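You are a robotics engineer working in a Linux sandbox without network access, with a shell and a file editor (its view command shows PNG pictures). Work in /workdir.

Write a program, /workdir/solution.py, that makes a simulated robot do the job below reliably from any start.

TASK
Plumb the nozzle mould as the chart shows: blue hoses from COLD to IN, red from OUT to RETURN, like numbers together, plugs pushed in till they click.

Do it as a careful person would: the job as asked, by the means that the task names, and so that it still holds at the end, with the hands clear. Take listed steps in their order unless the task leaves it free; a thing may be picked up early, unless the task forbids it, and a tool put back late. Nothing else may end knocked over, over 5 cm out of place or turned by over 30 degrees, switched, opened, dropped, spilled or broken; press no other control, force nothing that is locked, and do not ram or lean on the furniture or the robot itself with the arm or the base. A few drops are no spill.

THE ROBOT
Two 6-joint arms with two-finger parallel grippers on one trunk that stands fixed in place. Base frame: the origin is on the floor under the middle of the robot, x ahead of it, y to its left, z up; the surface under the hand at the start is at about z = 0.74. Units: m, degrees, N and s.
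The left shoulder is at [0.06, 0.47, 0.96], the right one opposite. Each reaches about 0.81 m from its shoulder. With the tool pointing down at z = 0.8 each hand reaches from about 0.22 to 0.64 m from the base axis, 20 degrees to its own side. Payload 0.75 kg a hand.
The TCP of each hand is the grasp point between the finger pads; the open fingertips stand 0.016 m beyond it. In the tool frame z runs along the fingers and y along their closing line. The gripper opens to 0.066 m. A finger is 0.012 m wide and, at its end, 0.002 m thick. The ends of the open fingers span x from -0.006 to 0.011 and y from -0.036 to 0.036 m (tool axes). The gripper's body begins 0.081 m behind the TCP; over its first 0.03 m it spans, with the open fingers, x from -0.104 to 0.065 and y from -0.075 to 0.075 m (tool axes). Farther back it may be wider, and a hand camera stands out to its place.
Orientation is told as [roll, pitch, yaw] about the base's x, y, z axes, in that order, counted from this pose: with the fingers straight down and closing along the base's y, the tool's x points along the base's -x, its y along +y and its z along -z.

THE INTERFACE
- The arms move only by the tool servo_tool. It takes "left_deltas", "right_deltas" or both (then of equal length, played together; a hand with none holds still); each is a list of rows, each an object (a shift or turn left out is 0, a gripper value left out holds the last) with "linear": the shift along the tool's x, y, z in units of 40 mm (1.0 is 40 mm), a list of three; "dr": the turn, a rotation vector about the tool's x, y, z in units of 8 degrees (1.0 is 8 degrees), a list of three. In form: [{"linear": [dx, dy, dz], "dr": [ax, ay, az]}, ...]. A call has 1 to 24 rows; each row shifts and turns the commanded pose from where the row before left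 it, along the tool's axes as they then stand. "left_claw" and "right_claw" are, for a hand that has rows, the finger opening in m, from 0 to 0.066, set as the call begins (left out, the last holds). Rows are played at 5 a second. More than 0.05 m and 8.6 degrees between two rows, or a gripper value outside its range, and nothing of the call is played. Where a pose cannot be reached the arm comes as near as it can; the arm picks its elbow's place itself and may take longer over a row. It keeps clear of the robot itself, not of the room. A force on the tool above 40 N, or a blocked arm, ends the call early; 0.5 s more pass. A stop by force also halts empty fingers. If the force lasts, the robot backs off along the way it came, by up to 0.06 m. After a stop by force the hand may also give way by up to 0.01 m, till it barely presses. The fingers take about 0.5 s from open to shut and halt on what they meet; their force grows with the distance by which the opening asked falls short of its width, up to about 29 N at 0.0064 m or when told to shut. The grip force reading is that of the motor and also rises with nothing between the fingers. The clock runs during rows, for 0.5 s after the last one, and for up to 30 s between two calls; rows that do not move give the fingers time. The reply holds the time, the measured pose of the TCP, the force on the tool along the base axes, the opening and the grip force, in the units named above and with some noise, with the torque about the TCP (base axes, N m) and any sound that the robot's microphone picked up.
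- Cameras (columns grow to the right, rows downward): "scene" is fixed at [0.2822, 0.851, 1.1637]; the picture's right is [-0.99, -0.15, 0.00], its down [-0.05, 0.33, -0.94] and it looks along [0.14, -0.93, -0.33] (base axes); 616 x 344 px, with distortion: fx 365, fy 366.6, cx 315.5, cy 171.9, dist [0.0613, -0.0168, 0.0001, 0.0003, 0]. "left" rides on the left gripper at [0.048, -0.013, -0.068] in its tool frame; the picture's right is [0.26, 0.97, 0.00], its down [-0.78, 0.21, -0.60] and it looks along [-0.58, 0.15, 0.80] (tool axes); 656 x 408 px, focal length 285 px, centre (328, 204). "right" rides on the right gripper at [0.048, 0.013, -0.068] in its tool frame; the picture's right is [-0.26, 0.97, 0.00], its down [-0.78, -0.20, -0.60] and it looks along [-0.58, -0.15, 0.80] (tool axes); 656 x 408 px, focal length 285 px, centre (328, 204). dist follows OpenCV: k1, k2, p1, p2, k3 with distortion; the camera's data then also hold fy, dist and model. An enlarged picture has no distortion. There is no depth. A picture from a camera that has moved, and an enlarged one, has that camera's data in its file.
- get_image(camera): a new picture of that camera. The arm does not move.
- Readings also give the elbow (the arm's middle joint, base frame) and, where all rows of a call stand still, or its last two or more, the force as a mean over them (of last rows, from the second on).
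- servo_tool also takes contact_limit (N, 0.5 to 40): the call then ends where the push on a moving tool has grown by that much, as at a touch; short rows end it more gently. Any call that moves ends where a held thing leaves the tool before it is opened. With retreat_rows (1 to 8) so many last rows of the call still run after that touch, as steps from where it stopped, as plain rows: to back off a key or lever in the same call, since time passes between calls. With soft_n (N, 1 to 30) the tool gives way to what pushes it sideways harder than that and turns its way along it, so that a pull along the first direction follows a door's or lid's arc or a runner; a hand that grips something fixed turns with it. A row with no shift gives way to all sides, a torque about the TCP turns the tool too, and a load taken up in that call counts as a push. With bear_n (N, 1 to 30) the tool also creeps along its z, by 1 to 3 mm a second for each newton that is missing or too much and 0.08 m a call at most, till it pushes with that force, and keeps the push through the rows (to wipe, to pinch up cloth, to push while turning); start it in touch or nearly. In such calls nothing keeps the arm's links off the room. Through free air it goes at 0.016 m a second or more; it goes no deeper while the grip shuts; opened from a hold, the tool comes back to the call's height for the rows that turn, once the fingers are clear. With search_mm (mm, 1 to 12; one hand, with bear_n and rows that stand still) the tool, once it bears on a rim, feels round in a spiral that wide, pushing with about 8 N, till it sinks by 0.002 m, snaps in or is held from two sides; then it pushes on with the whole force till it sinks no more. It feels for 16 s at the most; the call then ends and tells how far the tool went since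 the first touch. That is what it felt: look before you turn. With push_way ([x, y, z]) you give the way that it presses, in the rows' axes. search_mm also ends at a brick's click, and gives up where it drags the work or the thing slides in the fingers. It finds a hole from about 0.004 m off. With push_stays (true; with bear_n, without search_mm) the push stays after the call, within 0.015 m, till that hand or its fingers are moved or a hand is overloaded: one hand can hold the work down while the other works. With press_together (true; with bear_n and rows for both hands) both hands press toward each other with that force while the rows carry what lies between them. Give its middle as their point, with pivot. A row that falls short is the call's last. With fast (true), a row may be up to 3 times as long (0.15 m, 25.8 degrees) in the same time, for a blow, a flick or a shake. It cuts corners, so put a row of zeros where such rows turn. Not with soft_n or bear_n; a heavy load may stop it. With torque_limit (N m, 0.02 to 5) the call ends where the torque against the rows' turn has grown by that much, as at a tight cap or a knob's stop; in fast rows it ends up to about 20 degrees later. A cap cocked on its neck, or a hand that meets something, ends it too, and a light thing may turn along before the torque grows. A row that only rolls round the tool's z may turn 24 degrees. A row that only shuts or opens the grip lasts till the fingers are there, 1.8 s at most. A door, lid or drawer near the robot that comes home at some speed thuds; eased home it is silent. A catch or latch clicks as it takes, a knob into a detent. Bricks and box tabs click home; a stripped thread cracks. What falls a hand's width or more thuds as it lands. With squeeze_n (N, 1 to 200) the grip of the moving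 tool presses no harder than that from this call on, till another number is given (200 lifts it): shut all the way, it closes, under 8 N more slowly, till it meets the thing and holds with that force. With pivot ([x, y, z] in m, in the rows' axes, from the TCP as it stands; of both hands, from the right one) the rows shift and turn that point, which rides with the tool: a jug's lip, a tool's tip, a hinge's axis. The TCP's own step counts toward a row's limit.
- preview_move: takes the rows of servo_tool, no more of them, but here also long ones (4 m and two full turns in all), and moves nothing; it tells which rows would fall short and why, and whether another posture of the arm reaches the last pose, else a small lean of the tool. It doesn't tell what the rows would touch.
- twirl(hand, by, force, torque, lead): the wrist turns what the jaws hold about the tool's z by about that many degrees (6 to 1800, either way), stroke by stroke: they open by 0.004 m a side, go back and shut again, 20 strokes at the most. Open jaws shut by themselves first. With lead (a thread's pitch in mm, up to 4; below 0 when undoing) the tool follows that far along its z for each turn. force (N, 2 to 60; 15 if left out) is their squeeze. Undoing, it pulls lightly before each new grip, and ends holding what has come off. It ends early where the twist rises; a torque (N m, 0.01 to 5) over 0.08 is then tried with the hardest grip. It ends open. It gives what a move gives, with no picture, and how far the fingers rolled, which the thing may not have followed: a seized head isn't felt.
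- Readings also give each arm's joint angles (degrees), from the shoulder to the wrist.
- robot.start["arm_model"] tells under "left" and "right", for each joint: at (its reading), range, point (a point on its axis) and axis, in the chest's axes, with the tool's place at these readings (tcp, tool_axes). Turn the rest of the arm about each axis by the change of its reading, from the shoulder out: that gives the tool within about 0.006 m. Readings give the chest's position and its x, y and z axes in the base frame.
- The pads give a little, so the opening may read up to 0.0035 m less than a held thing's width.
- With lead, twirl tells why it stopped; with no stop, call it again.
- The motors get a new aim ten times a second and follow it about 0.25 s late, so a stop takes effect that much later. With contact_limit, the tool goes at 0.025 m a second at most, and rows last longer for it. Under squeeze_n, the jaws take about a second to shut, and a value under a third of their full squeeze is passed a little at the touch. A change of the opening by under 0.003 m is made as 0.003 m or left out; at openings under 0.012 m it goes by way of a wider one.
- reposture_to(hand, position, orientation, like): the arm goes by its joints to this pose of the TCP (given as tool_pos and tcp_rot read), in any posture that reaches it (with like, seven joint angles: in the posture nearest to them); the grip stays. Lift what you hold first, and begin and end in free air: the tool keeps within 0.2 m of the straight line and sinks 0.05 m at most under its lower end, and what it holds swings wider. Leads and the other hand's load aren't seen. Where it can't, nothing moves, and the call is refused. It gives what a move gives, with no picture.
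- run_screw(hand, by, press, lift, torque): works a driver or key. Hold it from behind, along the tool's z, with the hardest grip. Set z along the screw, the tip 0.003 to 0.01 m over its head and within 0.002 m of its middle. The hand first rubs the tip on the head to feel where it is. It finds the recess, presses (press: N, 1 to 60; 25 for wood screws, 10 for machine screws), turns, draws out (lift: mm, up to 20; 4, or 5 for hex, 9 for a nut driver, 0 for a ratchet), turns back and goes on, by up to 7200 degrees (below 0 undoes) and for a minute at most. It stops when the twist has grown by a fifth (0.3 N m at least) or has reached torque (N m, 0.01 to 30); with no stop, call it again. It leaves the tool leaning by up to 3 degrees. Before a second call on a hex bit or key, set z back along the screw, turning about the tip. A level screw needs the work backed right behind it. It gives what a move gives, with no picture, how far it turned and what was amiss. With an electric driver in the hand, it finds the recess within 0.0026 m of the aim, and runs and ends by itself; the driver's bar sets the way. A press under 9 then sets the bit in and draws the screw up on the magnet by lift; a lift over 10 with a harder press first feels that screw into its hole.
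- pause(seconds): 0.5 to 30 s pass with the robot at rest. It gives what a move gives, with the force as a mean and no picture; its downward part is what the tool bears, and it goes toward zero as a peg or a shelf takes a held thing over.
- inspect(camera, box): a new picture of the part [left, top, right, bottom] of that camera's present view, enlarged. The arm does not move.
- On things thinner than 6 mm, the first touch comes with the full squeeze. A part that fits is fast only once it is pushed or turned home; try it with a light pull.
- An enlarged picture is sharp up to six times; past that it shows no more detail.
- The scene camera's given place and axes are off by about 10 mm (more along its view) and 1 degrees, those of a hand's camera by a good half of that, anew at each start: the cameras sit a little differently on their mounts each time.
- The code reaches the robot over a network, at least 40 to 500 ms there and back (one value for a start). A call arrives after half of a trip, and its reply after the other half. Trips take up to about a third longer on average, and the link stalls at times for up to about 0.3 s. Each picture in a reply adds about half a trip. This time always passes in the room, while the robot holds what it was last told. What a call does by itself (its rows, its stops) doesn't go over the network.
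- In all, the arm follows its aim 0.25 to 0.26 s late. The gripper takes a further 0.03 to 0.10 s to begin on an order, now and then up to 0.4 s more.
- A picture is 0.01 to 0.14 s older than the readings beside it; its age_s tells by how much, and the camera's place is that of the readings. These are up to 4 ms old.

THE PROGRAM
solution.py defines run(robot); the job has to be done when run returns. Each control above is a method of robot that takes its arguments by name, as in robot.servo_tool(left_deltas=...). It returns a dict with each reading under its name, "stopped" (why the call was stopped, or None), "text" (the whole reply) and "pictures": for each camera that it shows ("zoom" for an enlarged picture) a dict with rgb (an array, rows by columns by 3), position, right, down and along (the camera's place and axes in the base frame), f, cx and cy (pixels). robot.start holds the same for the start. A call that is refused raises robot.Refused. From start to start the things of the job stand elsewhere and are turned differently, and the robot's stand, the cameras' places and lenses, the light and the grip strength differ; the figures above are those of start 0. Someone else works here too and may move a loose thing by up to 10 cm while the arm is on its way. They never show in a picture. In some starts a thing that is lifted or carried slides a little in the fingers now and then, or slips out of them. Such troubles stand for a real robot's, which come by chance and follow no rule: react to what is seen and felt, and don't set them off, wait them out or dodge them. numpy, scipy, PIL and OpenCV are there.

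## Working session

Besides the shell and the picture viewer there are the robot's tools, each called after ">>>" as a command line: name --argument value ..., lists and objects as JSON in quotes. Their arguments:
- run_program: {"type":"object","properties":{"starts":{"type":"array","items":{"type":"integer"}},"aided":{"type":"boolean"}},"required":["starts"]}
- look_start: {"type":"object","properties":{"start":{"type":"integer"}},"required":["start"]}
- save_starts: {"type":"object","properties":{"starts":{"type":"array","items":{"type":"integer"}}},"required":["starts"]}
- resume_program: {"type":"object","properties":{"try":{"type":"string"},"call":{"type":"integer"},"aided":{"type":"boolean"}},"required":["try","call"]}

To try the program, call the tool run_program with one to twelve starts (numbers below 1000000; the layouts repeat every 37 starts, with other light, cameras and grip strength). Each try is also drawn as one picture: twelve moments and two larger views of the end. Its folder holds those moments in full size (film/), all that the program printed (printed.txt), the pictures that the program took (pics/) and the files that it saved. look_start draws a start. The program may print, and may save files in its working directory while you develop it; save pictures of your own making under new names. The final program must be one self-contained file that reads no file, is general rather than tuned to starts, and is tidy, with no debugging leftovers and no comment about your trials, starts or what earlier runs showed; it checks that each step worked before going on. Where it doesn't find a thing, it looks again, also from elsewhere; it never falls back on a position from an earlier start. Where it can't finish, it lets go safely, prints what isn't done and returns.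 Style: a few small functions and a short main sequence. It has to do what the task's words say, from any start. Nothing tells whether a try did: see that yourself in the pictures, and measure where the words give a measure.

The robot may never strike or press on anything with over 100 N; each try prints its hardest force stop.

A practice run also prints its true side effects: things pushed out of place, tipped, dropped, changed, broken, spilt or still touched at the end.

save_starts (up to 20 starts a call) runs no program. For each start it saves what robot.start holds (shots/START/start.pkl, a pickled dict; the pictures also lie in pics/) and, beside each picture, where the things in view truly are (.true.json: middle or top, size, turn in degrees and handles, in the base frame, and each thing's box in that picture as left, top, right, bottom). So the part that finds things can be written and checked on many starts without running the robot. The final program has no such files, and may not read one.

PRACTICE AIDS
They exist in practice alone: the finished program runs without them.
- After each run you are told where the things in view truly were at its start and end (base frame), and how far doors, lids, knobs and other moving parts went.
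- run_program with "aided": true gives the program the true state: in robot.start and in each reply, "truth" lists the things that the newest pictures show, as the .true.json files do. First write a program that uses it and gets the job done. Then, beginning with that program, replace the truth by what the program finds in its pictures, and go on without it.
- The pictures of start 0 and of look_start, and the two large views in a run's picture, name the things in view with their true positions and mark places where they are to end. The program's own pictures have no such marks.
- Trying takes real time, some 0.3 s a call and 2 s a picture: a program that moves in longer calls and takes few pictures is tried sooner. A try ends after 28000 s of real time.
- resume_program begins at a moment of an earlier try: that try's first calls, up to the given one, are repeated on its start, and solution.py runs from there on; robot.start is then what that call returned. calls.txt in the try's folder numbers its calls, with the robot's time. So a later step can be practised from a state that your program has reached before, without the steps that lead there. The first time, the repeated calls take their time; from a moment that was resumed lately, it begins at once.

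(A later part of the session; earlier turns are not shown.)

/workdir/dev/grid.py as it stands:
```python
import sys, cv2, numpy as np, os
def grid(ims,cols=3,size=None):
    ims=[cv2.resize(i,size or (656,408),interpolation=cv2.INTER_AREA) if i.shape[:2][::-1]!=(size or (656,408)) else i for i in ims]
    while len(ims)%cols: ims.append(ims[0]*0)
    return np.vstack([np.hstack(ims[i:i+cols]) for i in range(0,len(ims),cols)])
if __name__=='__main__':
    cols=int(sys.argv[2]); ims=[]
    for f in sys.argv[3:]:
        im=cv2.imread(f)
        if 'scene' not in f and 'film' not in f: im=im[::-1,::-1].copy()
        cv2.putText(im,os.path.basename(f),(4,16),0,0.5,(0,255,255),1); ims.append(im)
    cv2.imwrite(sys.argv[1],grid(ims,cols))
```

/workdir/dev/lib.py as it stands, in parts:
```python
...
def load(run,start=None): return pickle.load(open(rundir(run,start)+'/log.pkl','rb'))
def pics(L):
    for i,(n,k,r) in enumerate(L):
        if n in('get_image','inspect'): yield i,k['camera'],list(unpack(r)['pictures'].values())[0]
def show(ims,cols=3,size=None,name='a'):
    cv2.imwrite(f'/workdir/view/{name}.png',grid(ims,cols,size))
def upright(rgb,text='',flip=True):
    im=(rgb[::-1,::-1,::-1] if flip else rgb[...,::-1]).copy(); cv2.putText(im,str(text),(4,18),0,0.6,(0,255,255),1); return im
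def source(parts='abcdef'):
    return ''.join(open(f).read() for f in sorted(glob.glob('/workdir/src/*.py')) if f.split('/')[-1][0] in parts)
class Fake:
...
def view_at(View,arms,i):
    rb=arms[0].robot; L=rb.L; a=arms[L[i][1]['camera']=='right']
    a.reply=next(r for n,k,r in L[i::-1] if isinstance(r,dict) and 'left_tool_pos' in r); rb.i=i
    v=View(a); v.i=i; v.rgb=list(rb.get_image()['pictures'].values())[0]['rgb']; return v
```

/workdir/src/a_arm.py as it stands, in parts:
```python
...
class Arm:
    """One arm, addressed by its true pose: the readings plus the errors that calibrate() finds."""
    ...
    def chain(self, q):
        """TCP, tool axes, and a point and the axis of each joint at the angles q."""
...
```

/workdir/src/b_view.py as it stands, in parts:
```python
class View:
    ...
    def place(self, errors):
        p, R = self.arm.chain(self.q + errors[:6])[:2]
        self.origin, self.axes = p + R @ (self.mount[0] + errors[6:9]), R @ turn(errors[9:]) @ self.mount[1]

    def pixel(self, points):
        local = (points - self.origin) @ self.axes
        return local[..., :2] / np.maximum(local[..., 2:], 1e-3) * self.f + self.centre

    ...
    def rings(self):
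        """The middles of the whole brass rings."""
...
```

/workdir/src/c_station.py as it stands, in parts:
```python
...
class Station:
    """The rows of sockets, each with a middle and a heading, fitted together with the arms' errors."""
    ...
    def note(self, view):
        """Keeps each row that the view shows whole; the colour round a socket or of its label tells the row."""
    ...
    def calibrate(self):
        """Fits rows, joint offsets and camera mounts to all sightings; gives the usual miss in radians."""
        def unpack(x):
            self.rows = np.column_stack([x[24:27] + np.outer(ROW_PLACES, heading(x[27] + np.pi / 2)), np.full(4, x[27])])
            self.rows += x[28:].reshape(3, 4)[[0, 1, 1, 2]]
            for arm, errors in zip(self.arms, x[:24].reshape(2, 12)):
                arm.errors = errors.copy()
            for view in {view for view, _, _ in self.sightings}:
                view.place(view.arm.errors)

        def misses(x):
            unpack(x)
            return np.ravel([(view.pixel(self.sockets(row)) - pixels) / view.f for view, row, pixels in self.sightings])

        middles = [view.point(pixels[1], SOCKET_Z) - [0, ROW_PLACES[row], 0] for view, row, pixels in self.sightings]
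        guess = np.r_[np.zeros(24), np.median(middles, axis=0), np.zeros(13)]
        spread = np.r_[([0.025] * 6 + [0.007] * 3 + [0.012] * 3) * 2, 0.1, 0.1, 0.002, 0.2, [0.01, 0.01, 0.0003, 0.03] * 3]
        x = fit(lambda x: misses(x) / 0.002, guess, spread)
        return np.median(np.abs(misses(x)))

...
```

>>> run_program --starts '[0,1,2,3,4,5,9,10,13,15,22,35]' --aided true

```text
start 0: the program ran to its end; ended at 84 s after 44 calls; force stops 0; side effects: none; picture: runs/014_start0/film.png
truly, at the start (base frame, m): blue hose middle [0.428, 0.173, 0.748]; blue hose plug middle [0.467, 0.358, 0.748], turned -41.0 degrees; blue hose plug middle [0.512, 0.002, 0.748], turned -129.0 degrees; blue hose middle [0.341, 0.155, 0.745]; blue hose plug middle [0.404, 0.332, 0.748], turned -48.0 degrees; blue hose plug middle [0.41, -0.019, 0.748], turned -130.0 degrees; blue hose middle [0.436, 0.157, 0.745]; blue hose plug middle [0.509, 0.33, 0.748], turned -50.0 degrees; blue hose plug middle [0.496, -0.019, 0.748], turned -131.0 degrees; red hose middle [0.246, -0.261, 0.743]; red hose plug middle [0.296, -0.081, 0.748], turned -44.0 degrees; red hose plug middle [0.327, -0.43, 0.748], turned -126.0 degrees; red hose middle [0.441, -0.351, 0.745]; red hose plug middle [0.489, -0.17, 0.748], turned -43.0 degrees; red hose plug middle [0.525, -0.519, 0.748], turned -124.0 degrees; red hose middle [0.385, -0.277, 0.747]
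truly, at the end (base frame, m): blue hose middle [0.428, 0.173, 0.748]; blue hose plug middle [0.467, 0.358, 0.748], turned -41.0 degrees; blue hose plug middle [0.512, 0.002, 0.748], turned -129.0 degrees; blue hose middle [0.341, 0.155, 0.745]; blue hose plug middle [0.404, 0.332, 0.748], turned -48.0 degrees; blue hose plug middle [0.41, -0.019, 0.748], turned -130.0 degrees; blue hose middle [0.436, 0.157, 0.745]; blue hose plug middle [0.509, 0.33, 0.748], turned -50.0 degrees; blue hose plug middle [0.496, -0.019, 0.748], turned -131.0 degrees; red hose middle [0.246, -0.261, 0.743]; red hose plug middle [0.296, -0.081, 0.748], turned -44.0 degrees; red hose plug middle [0.327, -0.43, 0.748], turned -126.0 degrees; red hose middle [0.441, -0.351, 0.745]; red hose plug middle [0.489, -0.17, 0.748], turned -43.0 degrees; red hose plug middle [0.525, -0.519, 0.748], turned -124.0 degrees; red hose middle [0.385, -0.277, 0.747]
REFUSED servo_tool row 11 steps farther than a row can; nothing moved
Traceback (most recent call last):
  File "solution.py", line 364, in run
    try: _run(REC)
         ~~~~^^^^^
  File "solution.py", line 330, in run
    S = Station(arms); S.survey()
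                       ~~~~~~~~^^
  File "solution.py", line 308, in survey
    if look_at(arm, self.rows[row, :3], distance, self.rows[row, 3] + np.radians(yaw), pitch, roll):
       ~~~~~~~^^^^^^^^^^^^^^^^^^^^^^^^^^^^^^^^^^^^^^^^^^^^^^^^^^^^^^^^^^^^^^^^^^^^^^^^^^^^^^^^^^^^^
  File "solution.py", line 238, in look_at
    return arm.go((p, R))
           ~~~~~~^^^^^^^^
  File "solution.py", line 167, in go
    return self.play(path[1:], **options)
           ~~~~~~~~~^^^^^^^^^^^^^^^^^^^^^
  File "solution.py", line 136, in play
    self.reply = self.robot.servo_tool(**{self.hand + "_deltas": rows[i:i + 24]}, **options)
                 ~~~~~~~~~~~~~~~~~~~~~^^^^^^^^^^^^^^^^^^^^^^^^^^^^^^^^^^^^^^^^^^^^^^^^^^^^^^
  File "solution.py", line 353, in call
    try: r = getattr(s.r, name)(**k)
             ~~~~~~~~~~~~~~~~~~^^^^^
Refused: row 11 steps farther than a row can; nothing moved

calls 45 real 44 cpu 3

start 1: the program ran to its end; ended at 146 s after 76 calls; force stops 0; side effects: none; picture: runs/014_start1/film.png
truly, at the start (base frame, m): blue hose middle [0.276, 0.149, 0.745]; blue hose plug middle [0.297, 0.336, 0.748], turned -35.0 degrees; blue hose plug middle [0.383, -0.004, 0.748], turned -117.0 degrees; blue hose middle [0.37, 0.165, 0.745]; blue hose plug middle [0.436, 0.34, 0.748], turned -49.0 degrees; blue hose plug middle [0.436, -0.011, 0.748], turned -131.0 degrees; blue hose middle [0.426, 0.12, 0.745]; blue hose plug middle [0.482, 0.299, 0.748], turned -46.0 degrees; blue hose plug middle [0.501, -0.052, 0.748], turned -128.0 degrees; red hose middle [0.265, -0.264, 0.745]; red hose plug middle [0.343, -0.094, 0.748], turned -53.0 degrees; red hose plug middle [0.317, -0.444, 0.748], turned -135.0 degrees; red hose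 middle [0.449, -0.38, 0.751]; red hose plug middle [0.504, -0.201, 0.748], turned -46.0 degrees; red hose plug middle [0.523, -0.551, 0.748], turned -128.0 degrees; red hose middle [0.395, -0.308, 0.745]
truly, at the end (base frame, m): blue hose middle [0.276, 0.149, 0.745]; blue hose plug middle [0.297, 0.336, 0.748], turned -35.0 degrees; blue hose plug middle [0.383, -0.004, 0.748], turned -117.0 degrees; blue hose middle [0.37, 0.165, 0.745]; blue hose plug middle [0.436, 0.34, 0.748], turned -49.0 degrees; blue hose plug middle [0.436, -0.011, 0.748], turned -131.0 degrees; blue hose middle [0.426, 0.12, 0.745]; blue hose plug middle [0.482, 0.299, 0.748], turned -46.0 degrees; blue hose plug middle [0.501, -0.052, 0.748], turned -128.0 degrees; red hose middle [0.265, -0.264, 0.745]; red hose plug middle [0.343, -0.094, 0.748], turned -53.0 degrees; red hose plug middle [0.317, -0.444, 0.748], turned -135.0 degrees; red hose middle [0.449, -0.38, 0.751]; red hose plug middle [0.504, -0.201, 0.748], turned -46.0 degrees; red hose plug middle [0.523, -0.551, 0.748], turned -128.0 degrees; red hose middle [0.395, -0.308, 0.745]
25 0.37 [ 0.548   0.0044  0.7904 -0.0058]
calls 78 real 71 cpu 7

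start 2: the program ran to its end; ended at 134 s after 76 calls; force stops 0; side effects: none; picture: runs/014_start2/film.png
truly, at the start (base frame, m): blue hose middle [0.286, 0.193, 0.745]; blue hose plug middle [0.383, 0.354, 0.748], turned -60.0 degrees; blue hose plug middle [0.318, 0.009, 0.748], turned -142.0 degrees; blue hose middle [0.467, 0.258, 0.75]; blue hose plug middle [0.586, 0.402, 0.748], turned -68.0 degrees; blue hose plug middle [0.47, 0.071, 0.748], turned -150.0 degrees; blue hose middle [0.41, 0.12, 0.745]; blue hose plug middle [0.452, 0.303, 0.748], turned -41.0 degrees; blue hose plug middle [0.499, -0.045, 0.748], turned -123.0 degrees; red hose middle [0.38, -0.354, 0.748]; red hose plug middle [0.491, -0.212, 0.748], turned -70.0 degrees; red hose plug middle [0.42, -0.527, 0.748], turned -133.0 degrees; red hose middle [0.393, -0.293, 0.752]; red hose plug middle [0.366, -0.105, 0.748], turned -19.0 degrees; red hose plug middle [0.529, -0.428, 0.748], turned -110.0 degrees; red hose middle [0.391, -0.317, 0.745]
truly, at the end (base frame, m): blue hose middle [0.286, 0.193, 0.745]; blue hose plug middle [0.383, 0.354, 0.748], turned -60.0 degrees; blue hose plug middle [0.318, 0.009, 0.748], turned -142.0 degrees; blue hose middle [0.467, 0.258, 0.75]; blue hose plug middle [0.586, 0.402, 0.748], turned -68.0 degrees; blue hose plug middle [0.47, 0.071, 0.748], turned -150.0 degrees; blue hose middle [0.41, 0.12, 0.745]; blue hose plug middle [0.452, 0.303, 0.748], turned -41.0 degrees; blue hose plug middle [0.499, -0.045, 0.748], turned -123.0 degrees; red hose middle [0.38, -0.354, 0.748]; red hose plug middle [0.491, -0.212, 0.748], turned -70.0 degrees; red hose plug middle [0.42, -0.527, 0.748], turned -133.0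 degrees; red hose middle [0.393, -0.293, 0.752]; red hose plug middle [0.366, -0.105, 0.748], turned -19.0 degrees; red hose plug middle [0.529, -0.428, 0.748], turned -110.0 degrees; red hose middle [0.391, -0.317, 0.745]
26 0.44 [0.5477 0.0098 0.7899 0.0031]
calls 78 real 69 cpu 8

start 3: the program ran to its end; ended at 82 s after 44 calls; force stops 0; side effects: none; picture: runs/014_start3/film.png
truly, at the start (base frame, m): blue hose middle [0.4, 0.245, 0.748]; blue hose plug middle [0.432, 0.425, 0.748], turned -41.0 degrees; blue hose plug middle [0.508, 0.097, 0.748], turned -113.0 degrees; blue hose middle [0.33, 0.157, 0.747]; blue hose plug middle [0.402, 0.327, 0.748], turned -53.0 degrees; blue hose plug middle [0.396, -0.017, 0.748], turned -131.0 degrees; blue hose middle [0.439, 0.207, 0.745]; blue hose plug middle [0.514, 0.377, 0.748], turned -55.0 degrees; blue hose plug middle [0.491, 0.024, 0.748], turned -140.0 degrees; red hose middle [0.323, -0.195, 0.747]; red hose plug middle [0.325, -0.008, 0.748], turned -29.0 degrees; red hose plug middle [0.446, -0.334, 0.748], turned -109.0 degrees; red hose middle [0.439, -0.358, 0.745]; red hose plug middle [0.523, -0.19, 0.748], turned -55.0 degrees; red hose plug middle [0.486, -0.539, 0.748], turned -137.0 degrees; red hose middle [0.418, -0.216, 0.751]
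truly, at the end (base frame, m): blue hose middle [0.4, 0.245, 0.748]; blue hose plug middle [0.432, 0.425, 0.748], turned -41.0 degrees; blue hose plug middle [0.508, 0.097, 0.748], turned -113.0 degrees; blue hose middle [0.33, 0.157, 0.747]; blue hose plug middle [0.402, 0.327, 0.748], turned -53.0 degrees; blue hose plug middle [0.396, -0.017, 0.748], turned -131.0 degrees; blue hose middle [0.439, 0.207, 0.745]; blue hose plug middle [0.514, 0.377, 0.748], turned -55.0 degrees; blue hose plug middle [0.491, 0.024, 0.748], turned -140.0 degrees; red hose middle [0.323, -0.195, 0.747]; red hose plug middle [0.325, -0.008, 0.748], turned -29.0 degrees; red hose plug middle [0.446, -0.334, 0.748], turned -109.0 degrees; red hose middle [0.439, -0.358, 0.745]; red hose plug middle [0.523, -0.19, 0.748], turned -55.0 degrees; red hose plug middle [0.486, -0.539, 0.748], turned -137.0 degrees; red hose middle [0.418, -0.216, 0.751]
REFUSED servo_tool row 11 steps farther than a row can; nothing moved
Traceback (most recent call last):
  File "solution.py", line 364, in run
    try: _run(REC)
         ~~~~^^^^^
  File "solution.py", line 330, in run
    S = Station(arms); S.survey()
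                       ~~~~~~~~^^
  File "solution.py", line 308, in survey
    if look_at(arm, self.rows[row, :3], distance, self.rows[row, 3] + np.radians(yaw), pitch, roll):
       ~~~~~~~^^^^^^^^^^^^^^^^^^^^^^^^^^^^^^^^^^^^^^^^^^^^^^^^^^^^^^^^^^^^^^^^^^^^^^^^^^^^^^^^^^^^^
  File "solution.py", line 238, in look_at
    return arm.go((p, R))
           ~~~~~~^^^^^^^^
  File "solution.py", line 167, in go
    return self.play(path[1:], **options)
           ~~~~~~~~~^^^^^^^^^^^^^^^^^^^^^
  File "solution.py", line 136, in play
    self.reply = self.robot.servo_tool(**{self.hand + "_deltas": rows[i:i + 24]}, **options)
                 ~~~~~~~~~~~~~~~~~~~~~^^^^^^^^^^^^^^^^^^^^^^^^^^^^^^^^^^^^^^^^^^^^^^^^^^^^^^
  File "solution.py", line 353, in call
    try: r = getattr(s.r, name)(**k)
             ~~~~~~~~~~~~~~~~~~^^^^^
Refused: row 11 steps farther than a row can; nothing moved

calls 45 real 41 cpu 3

start 4: the program ran to its end; ended at 129 s after 76 calls; force stops 0; side effects: none; picture: runs/014_start4/film.png
truly, at the start (base frame, m): blue hose middle [0.37, 0.139, 0.752]; blue hose plug middle [0.403, 0.322, 0.748], turned -39.0 degrees; blue hose plug middle [0.464, -0.023, 0.748], turned -121.0 degrees; blue hose middle [0.281, 0.041, 0.745]; blue hose plug middle [0.349, 0.216, 0.748], turned -50.0 degrees; blue hose plug middle [0.346, -0.135, 0.748], turned -131.0 degrees; blue hose middle [0.373, 0.051, 0.745]; blue hose plug middle [0.446, 0.224, 0.748], turned -52.0 degrees; blue hose plug middle [0.431, -0.127, 0.748], turned -134.0 degrees; red hose middle [0.303, -0.387, 0.75]; red hose plug middle [0.448, -0.272, 0.748], turned -81.0 degrees; red hose plug middle [0.281, -0.57, 0.748], turned -157.0 degrees; red hose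 middle [0.298, -0.395, 0.745]; red hose plug middle [0.346, -0.214, 0.748], turned -43.0 degrees; red hose plug middle [0.384, -0.559, 0.748], turned -122.0 degrees; red hose middle [0.357, -0.393, 0.745]
truly, at the end (base frame, m): blue hose middle [0.37, 0.139, 0.752]; blue hose plug middle [0.403, 0.322, 0.748], turned -39.0 degrees; blue hose middle [0.281, 0.041, 0.745]; blue hose plug middle [0.349, 0.216, 0.748], turned -50.0 degrees; blue hose plug middle [0.346, -0.135, 0.748], turned -131.0 degrees; blue hose middle [0.373, 0.051, 0.745]; blue hose plug middle [0.446, 0.224, 0.748], turned -52.0 degrees; blue hose plug middle [0.431, -0.127, 0.748], turned -134.0 degrees; red hose middle [0.303, -0.387, 0.75]; red hose plug middle [0.448, -0.272, 0.748], turned -81.0 degrees; red hose plug middle [0.281, -0.57, 0.748], turned -157.0 degrees; red hose middle [0.298, -0.395, 0.745]; red hose plug middle [0.346, -0.214, 0.748], turned -43.0 degrees; red hose plug middle [0.384, -0.559, 0.748], turned -122.0 degrees; red hose middle [0.357, -0.393, 0.745]; red hose plug middle [0.417, -0.218, 0.748], turned -50.0 degrees
25 0.31 [ 0.5066 -0.0902  0.7906  0.0096]
calls 78 real 75 cpu 6

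start 5: the program ran to its end; ended at 128 s after 78 calls; force stops 0; side effects: none; picture: runs/014_start5/film.png
truly, at the start (base frame, m): blue hose middle [0.383, 0.255, 0.745]; blue hose plug middle [0.43, 0.436, 0.748], turned -43.0 degrees; blue hose plug middle [0.467, 0.087, 0.748], turned -125.0 degrees; blue hose middle [0.289, 0.151, 0.745]; blue hose plug middle [0.314, 0.344, 0.748], turned -29.0 degrees; blue hose plug middle [0.372, -0.022, 0.748], turned -127.0 degrees; blue hose middle [0.363, 0.241, 0.748]; blue hose plug middle [0.479, 0.382, 0.748], turned -69.0 degrees; blue hose plug middle [0.396, 0.068, 0.748], turned -133.0 degrees; red hose middle [0.349, -0.332, 0.752]; red hose plug middle [0.446, -0.17, 0.748], turned -60.0 degrees; red hose plug middle [0.38, -0.515, 0.748], turned -142.0 degrees; red hose middle [0.291, -0.276, 0.745]; red hose plug middle [0.362, -0.103, 0.748], turned -51.0 degrees; red hose plug middle [0.351, -0.454, 0.748], turned -133.0 degrees; red hose middle [0.358, -0.268, 0.745]
truly, at the end (base frame, m): blue hose middle [0.383, 0.255, 0.745]; blue hose plug middle [0.43, 0.436, 0.748], turned -43.0 degrees; blue hose plug middle [0.467, 0.087, 0.748], turned -125.0 degrees; blue hose middle [0.289, 0.151, 0.745]; blue hose plug middle [0.314, 0.344, 0.748], turned -29.0 degrees; blue hose middle [0.363, 0.241, 0.748]; blue hose plug middle [0.479, 0.382, 0.748], turned -69.0 degrees; blue hose plug middle [0.396, 0.068, 0.748], turned -133.0 degrees; red hose middle [0.349, -0.332, 0.752]; red hose plug middle [0.446, -0.17, 0.748], turned -60.0 degrees; red hose plug middle [0.38, -0.515, 0.748], turned -142.0 degrees; red hose middle [0.291, -0.276, 0.745]; red hose plug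 middle [0.351, -0.454, 0.748], turned -133.0 degrees; red hose middle [0.358, -0.268, 0.745]; red hose plug middle [0.424, -0.092, 0.748], turned -49.0 degrees; red hose plug middle [0.424, -0.443, 0.748], turned -131.0 degrees
21 0.46 [ 0.5032  0.0036  0.7895 -0.0031]
calls 80 real 78 cpu 6

start 9: the program ran to its end; ended at 117 s after 76 calls; force stops 0; side effects: none; picture: runs/014_start9/film.png
truly, at the start (base frame, m): blue hose middle [0.245, 0.004, 0.743]; blue hose plug middle [0.299, 0.18, 0.748], turned -45.0 degrees; blue hose plug middle [0.34, -0.145, 0.748], turned -111.0 degrees; blue hose middle [0.455, 0.15, 0.745]; blue hose plug middle [0.58, 0.29, 0.748], turned -70.0 degrees; blue hose plug middle [0.453, -0.038, 0.748], turned -152.0 degrees; blue hose middle [0.45, 0.055, 0.75]; blue hose plug middle [0.505, 0.236, 0.748], turned -46.0 degrees; blue hose plug middle [0.524, -0.115, 0.748], turned -128.0 degrees; red hose middle [0.466, -0.498, 0.745]; red hose plug middle [0.47, -0.31, 0.748], turned -30.0 degrees; red hose plug middle [0.585, -0.642, 0.748], turned -112.0 degrees; red hose middle [0.271, -0.277, 0.747]; red hose plug middle [0.313, -0.093, 0.748], turned -41.0 degrees; red hose plug middle [0.358, -0.444, 0.748], turned -125.0 degrees; red hose middle [0.339, -0.306, 0.745]
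truly, at the end (base frame, m): blue hose middle [0.245, 0.004, 0.743]; blue hose plug middle [0.299, 0.18, 0.748], turned -45.0 degrees; blue hose middle [0.455, 0.15, 0.745]; blue hose plug middle [0.58, 0.29, 0.748], turned -70.0 degrees; blue hose middle [0.45, 0.055, 0.75]; blue hose plug middle [0.505, 0.236, 0.748], turned -46.0 degrees; blue hose plug middle [0.524, -0.115, 0.748], turned -128.0 degrees; red hose middle [0.466, -0.498, 0.745]; red hose plug middle [0.47, -0.31, 0.748], turned -30.0 degrees; red hose plug middle [0.585, -0.642, 0.748], turned -112.0 degrees; red hose middle [0.271, -0.277, 0.747]; red hose plug middle [0.358, -0.444, 0.748], turned -125.0 degrees; red hose middle [0.339, -0.306, 0.745]; red hose plug middle [0.421, -0.474, 0.748], turned -125.0 degrees
24 0.71 [ 0.5506 -0.0899  0.7912  0.0016]
calls 78 real 67 cpu 7

start 10: the program ran to its end; ended at 127 s after 76 calls; force stops 0; side effects: none; picture: runs/014_start10/film.png
truly, at the start (base frame, m): blue hose middle [0.246, -0.027, 0.743]; blue hose plug middle [0.292, 0.155, 0.748], turned -43.0 degrees; blue hose plug middle [0.329, -0.194, 0.748], turned -125.0 degrees; blue hose middle [0.394, 0.118, 0.748]; blue hose plug middle [0.415, 0.296, 0.748], turned -40.0 degrees; blue hose plug middle [0.518, -0.014, 0.748], turned -105.0 degrees; blue hose middle [0.415, 0.052, 0.745]; blue hose plug middle [0.453, 0.235, 0.748], turned -39.0 degrees; blue hose plug middle [0.512, -0.104, 0.748], turned -116.0 degrees; red hose middle [0.364, -0.442, 0.747]; red hose plug middle [0.462, -0.281, 0.748], turned -59.0 degrees; red hose plug middle [0.396, -0.625, 0.748], turned -141.0 degrees; red hose middle [0.258, -0.33, 0.744]; red hose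 plug middle [0.288, -0.15, 0.758], turned -42.0 degrees; red hose plug middle [0.366, -0.476, 0.748], turned -112.0 degrees; red hose middle [0.403, -0.312, 0.745]
truly, at the end (base frame, m): blue hose middle [0.246, -0.027, 0.743]; blue hose plug middle [0.292, 0.155, 0.748], turned -43.0 degrees; blue hose plug middle [0.329, -0.194, 0.748], turned -125.0 degrees; blue hose middle [0.394, 0.118, 0.748]; blue hose plug middle [0.415, 0.296, 0.748], turned -40.0 degrees; blue hose middle [0.415, 0.052, 0.745]; blue hose plug middle [0.453, 0.235, 0.748], turned -39.0 degrees; blue hose plug middle [0.512, -0.104, 0.748], turned -116.0 degrees; red hose middle [0.364, -0.442, 0.747]; red hose plug middle [0.462, -0.281, 0.748], turned -59.0 degrees; red hose plug middle [0.396, -0.625, 0.748], turned -141.0 degrees; red hose middle [0.258, -0.33, 0.744]; red hose plug middle [0.288, -0.15, 0.758], turned -42.0 degrees; red hose plug middle [0.366, -0.476, 0.748], turned -112.0 degrees; red hose middle [0.403, -0.312, 0.745]; red hose plug middle [0.44, -0.127, 0.748], turned -37.0 degrees
24 0.37 [ 0.5505 -0.0915  0.7912  0.0003]
calls 78 real 75 cpu 6

start 13: the program ran to its end; ended at 90 s after 59 calls; force stops 0; side effects: none; picture: runs/014_start13/film.png
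truly, at the start (base frame, m): blue hose middle [0.3, 0.16, 0.752]; blue hose plug middle [0.337, 0.336, 0.748], turned -45.0 degrees; blue hose plug middle [0.408, 0.016, 0.748], turned -110.0 degrees; blue hose middle [0.317, 0.193, 0.747]; blue hose plug middle [0.431, 0.338, 0.748], turned -69.0 degrees; blue hose plug middle [0.34, 0.01, 0.748], turned -142.0 degrees; blue hose middle [0.324, 0.113, 0.745]; blue hose plug middle [0.418, 0.276, 0.748], turned -58.0 degrees; blue hose plug middle [0.362, -0.069, 0.748], turned -138.0 degrees; red hose middle [0.274, -0.386, 0.745]; red hose plug middle [0.384, -0.232, 0.748], turned -62.0 degrees; red hose plug middle [0.292, -0.57, 0.748], turned -143.0 degrees; red hose middle [0.258, -0.314, 0.748]; red hose plug middle [0.34, -0.152, 0.748], turned -60.0 degrees; red hose plug middle [0.318, -0.49, 0.748], turned -133.0 degrees; red hose middle [0.252, -0.27, 0.749]
truly, at the end (base frame, m): blue hose middle [0.3, 0.16, 0.752]; blue hose plug middle [0.337, 0.336, 0.748], turned -45.0 degrees; blue hose middle [0.317, 0.193, 0.747]; blue hose plug middle [0.431, 0.338, 0.748], turned -69.0 degrees; blue hose middle [0.324, 0.113, 0.745]; blue hose plug middle [0.418, 0.276, 0.748], turned -58.0 degrees; red hose middle [0.274, -0.386, 0.745]; red hose plug middle [0.384, -0.232, 0.748], turned -62.0 degrees; red hose plug middle [0.292, -0.57, 0.748], turned -143.0 degrees; red hose middle [0.258, -0.314, 0.748]; red hose plug middle [0.34, -0.152, 0.748], turned -60.0 degrees; red hose plug middle [0.318, -0.49, 0.748], turned -133.0 degrees; red hose middle [0.252, -0.27, 0.749]; red hose plug middle [0.364, -0.422, 0.748], turned -117.0 degrees; hose chart middle [0.686, -0.236, 0.942], turned -100.0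 degrees
13 0.4 [ 0.4507 -0.0464  0.7902 -0.0042]
calls 61 real 55 cpu 3

start 15: the program ran to its end; ended at 159 s after 76 calls; force stops 0; side effects: none; picture: runs/014_start15/film.png
truly, at the start (base frame, m): blue hose middle [0.344, 0.361, 0.747]; blue hose plug middle [0.402, 0.533, 0.748], turned -52.0 degrees; blue hose plug middle [0.43, 0.198, 0.748], turned -123.0 degrees; blue hose middle [0.308, 0.265, 0.749]; blue hose plug middle [0.395, 0.43, 0.748], turned -56.0 degrees; blue hose plug middle [0.357, 0.087, 0.748], turned -135.0 degrees; blue hose middle [0.371, 0.262, 0.745]; blue hose plug middle [0.43, 0.439, 0.748], turned -46.0 degrees; blue hose plug middle [0.448, 0.094, 0.748], turned -124.0 degrees; red hose middle [0.346, -0.274, 0.748]; red hose plug middle [0.448, -0.115, 0.748], turned -60.0 degrees; red hose plug middle [0.37, -0.459, 0.748], turned -143.0 degrees; red hose middle [0.277, -0.196, 0.747]; red hose plug middle [0.344, -0.026, 0.748], turned -51.0 degrees; red hose plug middle [0.358, -0.355, 0.748], turned -118.0 degrees; red hose middle [0.355, -0.212, 0.745]
truly, at the end (base frame, m): blue hose middle [0.344, 0.361, 0.747]; blue hose plug middle [0.402, 0.533, 0.748], turned -52.0 degrees; blue hose plug middle [0.43, 0.198, 0.748], turned -123.0 degrees; blue hose middle [0.308, 0.265, 0.749]; blue hose plug middle [0.395, 0.43, 0.748], turned -56.0 degrees; blue hose plug middle [0.357, 0.087, 0.748], turned -135.0 degrees; blue hose middle [0.371, 0.262, 0.745]; blue hose plug middle [0.43, 0.439, 0.748], turned -46.0 degrees; blue hose plug middle [0.448, 0.094, 0.748], turned -124.0 degrees; red hose middle [0.346, -0.274, 0.748]; red hose plug middle [0.448, -0.115, 0.748],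 turned -60.0 degrees; red hose plug middle [0.37, -0.459, 0.748], turned -143.0 degrees; red hose middle [0.277, -0.196, 0.747]; red hose plug middle [0.344, -0.026, 0.748], turned -51.0 degrees; red hose plug middle [0.358, -0.355, 0.748], turned -118.0 degrees; red hose middle [0.355, -0.212, 0.745]
26 0.28 [ 0.5004  0.108   0.7913 -0.0004]
calls 78 real 77 cpu 7

start 22: the program ran to its end; ended at 131 s after 76 calls; force stops 0; side effects: none; picture: runs/014_start22/film.png
truly, at the start (base frame, m): blue hose middle [0.227, 0.045, 0.745]; blue hose plug middle [0.262, 0.229, 0.748], turned -39.0 degrees; blue hose plug middle [0.322, -0.116, 0.748], turned -121.0 degrees; blue hose middle [0.389, 0.127, 0.745]; blue hose plug middle [0.478, 0.292, 0.748], turned -58.0 degrees; blue hose plug middle [0.429, -0.057, 0.748], turned -138.0 degrees; blue hose middle [0.365, 0.054, 0.748]; blue hose plug middle [0.445, 0.218, 0.748], turned -57.0 degrees; blue hose plug middle [0.429, -0.118, 0.748], turned -130.0 degrees; red hose middle [0.223, -0.342, 0.745]; red hose plug middle [0.309, -0.176, 0.748], turned -56.0 degrees; red hose plug middle [0.268, -0.524, 0.748], turned -138.0 degrees; red hose middle [0.347, -0.438, 0.745]; red hose plug middle [0.428, -0.272, 0.748], turned -54.0 degrees; red hose plug middle [0.411, -0.607, 0.748], turned -125.0 degrees; red hose middle [0.351, -0.331, 0.748]
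truly, at the end (base frame, m): blue hose middle [0.227, 0.045, 0.745]; blue hose plug middle [0.262, 0.229, 0.748], turned -39.0 degrees; blue hose plug middle [0.322, -0.116, 0.748], turned -121.0 degrees; blue hose middle [0.389, 0.127, 0.745]; blue hose plug middle [0.478, 0.292, 0.748], turned -58.0 degrees; blue hose plug middle [0.429, -0.057, 0.748], turned -138.0 degrees; blue hose middle [0.365, 0.054, 0.748]; blue hose plug middle [0.445, 0.218, 0.748], turned -57.0 degrees; blue hose plug middle [0.429, -0.118, 0.748], turned -130.0 degrees; red hose middle [0.223, -0.342, 0.745]; red hose plug middle [0.309, -0.176, 0.748], turned -56.0 degrees; red hose plug middle [0.268, -0.524, 0.748], turned -138.0 degrees; red hose middle [0.347, -0.438, 0.745]; red hose plug middle [0.428, -0.272, 0.748], turned -54.0 degrees; red hose plug middle [0.411, -0.607, 0.748], turned -125.0 degrees; red hose middle [0.351, -0.331, 0.748]
25 0.34 [ 0.499  -0.0916  0.7914  0.0004]
calls 78 real 71 cpu 7

start 35: the program ran to its end; ended at 126 s after 76 calls; force stops 0; side effects: none; picture: runs/014_start35/film.png
truly, at the start (base frame, m): blue hose middle [0.387, 0.274, 0.745]; blue hose plug middle [0.47, 0.439, 0.748], turned -58.0 degrees; blue hose plug middle [0.437, 0.092, 0.748], turned -139.0 degrees; blue hose middle [0.3, 0.208, 0.745]; blue hose plug middle [0.36, 0.386, 0.748], turned -47.0 degrees; blue hose plug middle [0.371, 0.035, 0.748], turned -129.0 degrees; blue hose middle [0.397, 0.241, 0.748]; blue hose plug middle [0.49, 0.406, 0.748], turned -55.0 degrees; blue hose plug middle [0.433, 0.057, 0.748], turned -140.0 degrees; red hose middle [0.407, -0.326, 0.748]; red hose plug middle [0.421, -0.135, 0.748], turned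 -29.0 degrees; red hose plug middle [0.508, -0.486, 0.748], turned -119.0 degrees; red hose middle [0.374, -0.293, 0.749]; red hose plug middle [0.462, -0.127, 0.748], turned -56.0 degrees; red hose plug middle [0.417, -0.473, 0.748], turned -137.0 degrees; red hose middle [0.384, -0.244, 0.745]
truly, at the end (base frame, m): blue hose middle [0.387, 0.274, 0.745]; blue hose plug middle [0.47, 0.439, 0.748], turned -58.0 degrees; blue hose plug middle [0.437, 0.092, 0.748], turned -139.0 degrees; blue hose middle [0.3, 0.208, 0.745]; blue hose plug middle [0.36, 0.386, 0.748], turned -47.0 degrees; blue hose plug middle [0.371, 0.035, 0.748], turned -129.0 degrees; blue hose middle [0.397, 0.241, 0.748]; blue hose plug middle [0.49, 0.406, 0.748], turned -55.0 degrees; blue hose plug middle [0.433, 0.057, 0.748], turned -140.0 degrees; red hose middle [0.407, -0.326, 0.748]; red hose plug middle [0.421, -0.135, 0.748], turned -29.0 degrees; red hose plug middle [0.508, -0.486, 0.748], turned -119.0 degrees; red hose middle [0.374, -0.293, 0.749]; red hose plug middle [0.462, -0.127, 0.748], turned -56.0 degrees; red hose plug middle [0.417, -0.473, 0.748], turned -137.0 degrees; red hose middle [0.384, -0.244, 0.745]
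21 0.35 [ 0.5039  0.0526  0.7915 -0.0047]
calls 78 real 65 cpu 6
```

```bash
cd /workdir/dev; cat > t4.py <<'E'
from lib import *
exec(source())
np.set_printoptions(precision=1)
for s in (0,1,2,4,5,9,10,13,15,22,35):
    L=load(14,s); rb=Fake(L); arms=[Arm(rb,h) for h in('left','right')]; S=Station(arms); o=''
    for i,(n,k,r) in enumerate(L):
        if n in('inspect',):
            v=view_at(View,arms,i); m=len(S.sightings); S.note(v); o+=' '+k['camera'][0]+str(len(v.rings()))+':'+''.join(str(x[1]) for x in S.sightings[m:])
    r=S.calibrate(); print(s,round(r*1e3,2),o); R=S.rows
    print('   ',R[1,:3]*1e3,np.degrees(R[:,3]),(R[0,:3]-R[1,:3])*1e3,(R[3,:3]-R[2,:3])*1e3)
    for a in arms: print('   ',np.degrees(a.errors[:6]),a.errors[6:9]*1e3,np.degrees(a.errors[9:]))
E
python3 t4.py; python3 -c "
from lib import *
show([upright(p['rgb'],i) for s in (13,5) for i,h,p in list(pics(load(14,s)))[:18]],6,(328,204))
"
```

```text
0 0.27  l3:0 l3:1 l3: l3:1 l3:1 l4:1 l3: l3:0 l3:0 l3:0 l3:0 l3:0 l3:0 r4:3 r3:2 r4:2 r3:2 r4:2 r3:2
    [550.1   2.6 788.6] [-0.8 -0.7 -0.7 -0.8] [  2.6 247.5  -0.3] [  -1.8 -248.1   -0.1]
    [ 0.8  0.5 -0.2 -0.6 -1.7  1.9] [  1.4  -3.1 -14.1] [-0.5 -0.3 -0.4]
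    [-0.   0.5 -0.2 -1.5  1.2 -0.2] [-5.3 -2.9 -2.8] [ 0.4 -0.4 -0. ]
1 0.35  l3:0 l4:1 l3:1 l3:1 l5:1 l4:1 l4:1 l3:0 l3:0 l3:0 l3:0 l3:0 l3:0 r4:3 r3:2 r4: r3:2 r4:2 r4:2 r6:2 r3:3 r3: r3:3 r3:3 r3:3 r3:3
    [547.8   4.2 790.5] [-0.3 -0.4 -0.4 -0.1] [  1.3 247.6   0.2] [  -0.9 -247.5   -0.3]
    [ 0.3  0.2 -0.3  0.2  0.5 -1. ] [-6.9  3.5 10.8] [ 0.6 -0.4  0.2]
    [ 1.5  0.1  0.  -4.6  0.8  1.4] [-3.1 -7.1  7.4] [0.3 0.2 0.4]
2 0.42  l3:0 l3:1 l3:1 l3:1 l4:1 l5:1 l3: l3:0 l3:0 l3:0 l3:0 l3:0 l3:0 r4:3 r3:2 r4:2 r3:2 r5:2 r3:2 r6:2 r3:3 r3:3 r3:3 r3:3 r3:3 r3:3
    [547.7   9.7 789.8] [0.4 0.2 0.2 0.2] [ -1.6 247.6   0.6] [  -0.3 -247.8   -0.3]
    [-1.  -0.1  0.   2.2  1.6 -1.4] [1.1 4.6 6.4] [-0.1 -0.7  0.3]
    [-0.3 -0.4  0.6  1.1 -0.2  0.2] [ 1.5  0.1 -2.1] [ 0.8 -0.1  0. ]
4 0.31  l2: l3:0 l3:1 l3:1 l4:1 l3:1 l3:1 l3:0 l3:0 l3:0 l3:0 l3:0 l3:0 r3:2 r4:2 r4:2 r3:2 r4:2 r3:2 r6:2 r3:3 r3:3 r3:3 r3:3 r3:3 r3:3
    [506.6 -90.2 790.6] [0.6 0.6 0.6 0.6] [ -2.2 247.5   0.3] [   0.9 -248.2    0.5]
    [-0.9  0.3 -0.6  1.5  0.1 -2.2] [-3.2  0.8  1.5] [-0.1 -0.2  0.5]
    [-0.4 -0.4  0.1  1.7 -2.6  3.4] [ 0.4 -4.3 -2.4] [ 0.5 -0.2  0.8]
5 0.49  l3:0 l3:1 l3:1 l3:1 l4: l5: l3: l3:0 l2: l3:0 l3:0 l3: l3:0 r2: r4:2 r2: r3:2 r3:2 r4: r3:2 r5: r3:3 r3:3 r3:3 r3:3 r3:3 r3:3
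    [502.9   3.8 789.1] [-0.3 -0.2 -0.2 -0.1] [  2.2 247.8   0.3] [  -1.2 -247.8   -0.5]
    [-0.7 -0.2  0.2  3.2 -1.9 -1.2] [3.6 4.2 3.3] [ 0.2 -0.3  0.3]
    [ 1.8  0.4 -0.3 -6.  -0.1 -1.1] [ 5.8  3.  -5.3] [-0.2 -0.  -0.2]
9 0.73  l2: l3:0 l3:1 l3:1 l4:1 l3: l3:1 l3:0 l3:0 l3:0 l3:0 l3:0 l3:0 r4:2 r3:2 r3:2 r2: r3:2 r4:2 r5:2 r3:3 r3:3 r3:3 r3:3 r3:3 r3:3
    [551.  -90.6 791.5] [0.3 0.1 0.1 0.3] [ -0.6 247.2   0.5] [  -0.3 -248.5   -0.1]
    [-0.9  0.1 -0.4  1.6  0.8 -0.4] [-8.8 -6.1  9.9] [-0.1  0.   0.2]
    [-0.4 -0.6  0.3  1.1 -0.6 -2. ] [ 5.6  3.3 -6.3] [ 0.6 -0.5 -0.5]
10 0.37  l1: l3:0 l4:1 l3:1 l5:1 l3:1 l3:1 l3:0 l3:0 l3:0 l3:0 l3:0 l3:0 r5:2 r3:2 r4:2 r2: r3:2 r3:2 r5:2 r3:3 r3:3 r3:3 r3:3 r3:3 r3:3
    [550.4 -91.5 791.2] [0.3 0.  0.  0.1] [ -1.7 247.9   0.5] [  -0.6 -248.2    0.3]
    [-1.2 -0.3 -0.1  2.7  1.3  2.9] [ 4.1 -0.2  0.4] [ 0.4 -0.8 -0.7]
    [-1.5 -0.5  0.4  4.  -0.4 -2.5] [ 0.6  0.7 -4.7] [ 0.1 -0.6 -0.6]
13 0.4  l2: l2: l0: r2: r4:2 r3:2 r3:2 r3:2 r3:2 r3:2 r4:2 r3:3 r3:3 r3:3 r3:3 r3:3 r3:3
    [450.5 -46.3 790.2] [-0.2 -0.2 -0.2 -0.2] [  0.6 247.6  -0.1] [  -1.6 -247.3   -0.2]
    [0. 0. 0. 0. 0. 0.] [0. 0. 0.] [0. 0. 0.]
    [ 0.  -0.2  0.3 -1.2  0.2  3.1] [ 1.1  4.2 -9.9] [-0.2  0.3  0.7]
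15 0.28  l3:0 l4:1 l4:1 l3:1 l5:1 l6:1 l4:1 l3:0 l3:0 l3:0 l3:0 l3:0 l3:0 r3:3 r3:2 r5:2 r3:2 r3:2 r3:2 r4:2 r3:3 r3:3 r3:3 r3:3 r3:3 r3:3
    [500.4 108.  791.3] [-0.1 -0.  -0.   0.1] [  0.  247.5   0.3] [  -0.3 -247.6   -0.1]
    [-0.1 -0.  -0.2  0.4  0.2  1.6] [-0.1  4.8  3. ] [-0.1 -0.4 -0.4]
    [ 0.1 -0.1 -0.2 -0.3  0.4 -1.2] [-3.5 -4.  -1.7] [-0.5 -0.2 -0.2]
22 0.34  l2: l3:0 l4:1 l3:1 l4:1 l4:1 l3:1 l3:0 l3:0 l3:0 l3:0 l3:0 l3:0 r3:2 r3:2 r4:2 r3:2 r3:2 r3:2 r6:2 r3:3 r3:3 r3:3 r3:3 r3:3 r3:3
    [499.  -91.6 791.4] [-0.   0.   0.   0.1] [ -0.9 247.3  -0.1] [   0.1 -247.9    0.1]
    [-0.4  0.1 -0.1  0.4  0.8  0.4] [-6.6  3.8  4.3] [-0.2 -0.4 -0.1]
    [-0.3 -0.2 -0.3  1.1  0.3 -2.2] [ 3.8 -1.2 -4. ] [-0.2 -0.8 -0.5]
35 0.33  l3:0 l3:1 l2: l3:1 l4:1 l4: l3:1 l3:0 l2: l3:0 l3:0 l3: l3:0 r3:3 r2: r3:2 r2: r3: r3:2 r5:2 r3:3 r3:3 r3:3 r3:3 r3:3 r3:3
    [504.   52.4 791.4] [-0.2 -0.2 -0.2 -0.3] [  3.1 247.7   0.5] [  -2.4 -247.5   -0.1]
    [-0.9 -0.  -0.6  4.1 -1.5 -1.2] [-2.6 -1.4 -0.9] [ 0.1 -0.4  0.3]
    [ 0.2  0.  -0.3 -2.1  0.1 -1.4] [11.8  3.9 -2.6] [ 0.2 -0.4 -0.3]
```

View /workdir/view/a.png

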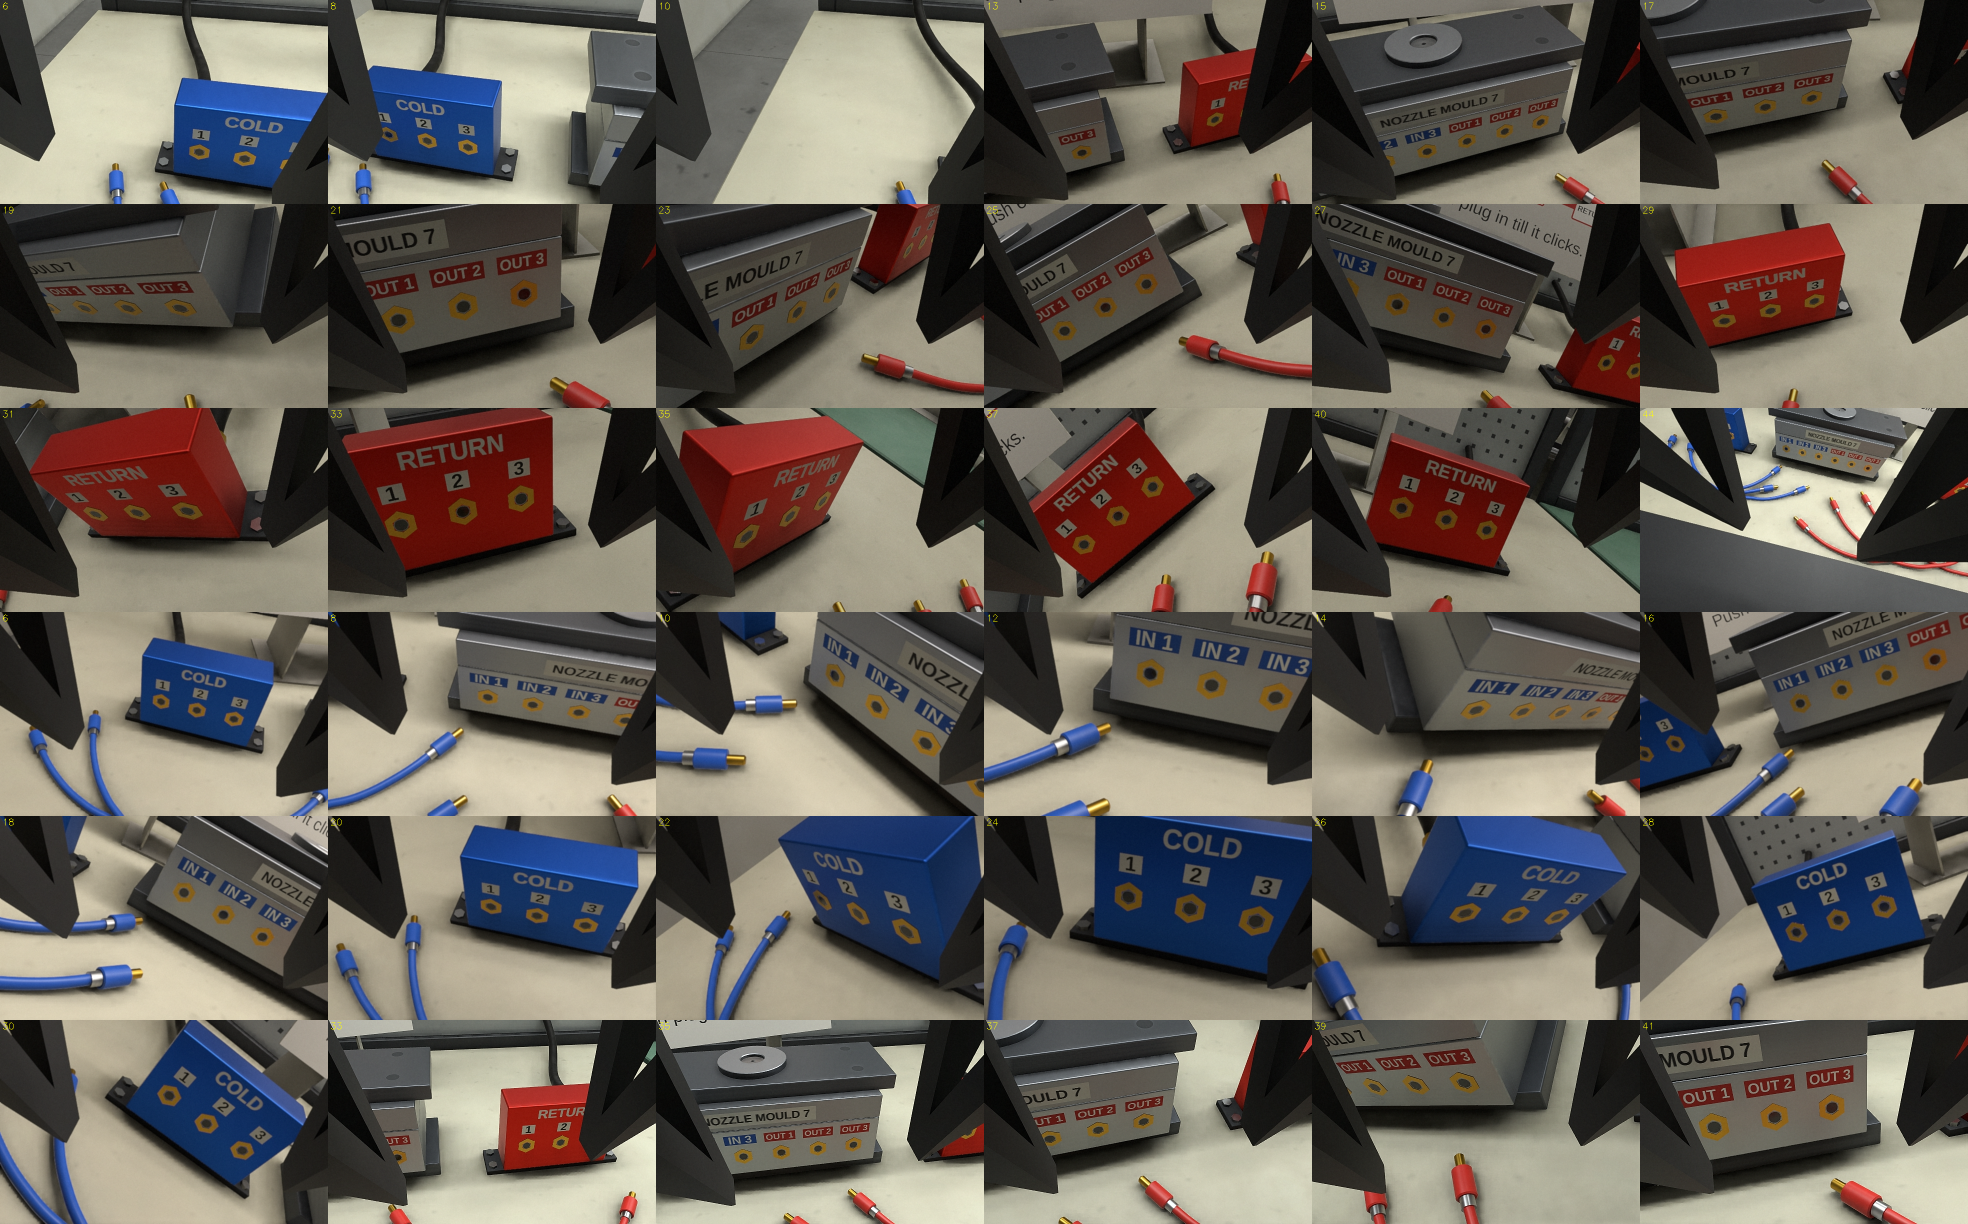

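```bash
cd /workdir/dev; python3 - <<'E'
s=open('../src/c_station.py').read()
s=s.replace("([0.025] * 6 + [0.007] * 3 + [0.012] * 3) * 2, 0.1, 0.1, 0.002, 0.2, [0.01, 0.01, 0.0003, 0.03] * 3]","([0.015, 0.008, 0.008, 0.05, 0.03, 0.04] + [0.006] * 3 + [0.008] * 3) * 2,\n                       0.1, 0.1, 0.001, 0.1, [0.001, 0.001, 0.0002, 0.004] * 3]")
open('../src/c_station.py','w').write(s)
E
cat > t5.py <<'E'
from lib import *
exec(source())
ims=[];cal={}
for s in (1,2,4,5,9,10,15,22,35):
    L=load(14,s); rb=Fake(L); arms=[Arm(rb,h) for h in('left','right')]; S=Station(arms); V=[]
    for i,(n,k,r) in enumerate(L):
        if n in('inspect',):
            v=view_at(View,arms,i); S.note(v); V.append(v)
    S.calibrate(); cal[s]=(S.rows,[a.errors for a in arms])
    for a in arms:
        vs=[v for v in V if v.arm is a]; vs=[v for v in vs if abs(v.f-vs[-1].f)<1 and np.allclose(v.centre,vs[-1].centre)]; v=vs[-1]; v.place(a.errors)
        im=np.percentile([u.rgb for u in vs],70,axis=0).astype(np.uint8); im=cv2.copyMakeBorder(im,60,60,60,60,0)
        p,R=a.chain(v.q+a.errors[:6])[:2]
        for y in (-1,1):
            P=np.array([[x,y*yy,0.016] for x in(-.006,.006) for yy in(.033,.035)]); uv=v.pixel(p+P@R.T)+60; c=np.round(uv.mean(0)).astype(int)
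            t=cv2.resize(im[c[1]-45:c[1]+45,c[0]-45:c[0]+45],None,fx=2,fy=2,interpolation=cv2.INTER_CUBIC)
            for u in uv: cv2.circle(t,tuple(np.round((u-c+45.5)*2-.5).astype(int)),2,(255,0,0),-1)
            ims.append(upright(t,f'{s}{a.hand[0]}'))
show(ims,8); pickle.dump(cal,open('cal14.pkl','wb'))
E
python3 t5.py
```

```text
(no output)
```

View /workdir/view/a.png

```text
read_image /workdir/view/a.png failed: ret.returncode=1, ret.stderr=b'convert: the picture is 5248x2040 pixels; each side may be at most 4096\n'
```

```bash
cd /workdir/dev; cat grid.py; sed -i 's/show(ims,8)/show(ims,8,(180,180))/' t5.py; python3 t5.py
```

```text
import sys, cv2, numpy as np, os
def grid(ims,cols=3,size=None):
    ims=[cv2.resize(i,size or (656,408),interpolation=cv2.INTER_AREA) if i.shape[:2][::-1]!=(size or (656,408)) else i for i in ims]
    while len(ims)%cols: ims.append(ims[0]*0)
    return np.vstack([np.hstack(ims[i:i+cols]) for i in range(0,len(ims),cols)])
if __name__=='__main__':
    cols=int(sys.argv[2]); ims=[]
    for f in sys.argv[3:]:
        im=cv2.imread(f)
        if 'scene' not in f and 'film' not in f: im=im[::-1,::-1].copy()
        cv2.putText(im,os.path.basename(f),(4,16),0,0.5,(0,255,255),1); ims.append(im)
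    cv2.imwrite(sys.argv[1],grid(ims,cols))
```

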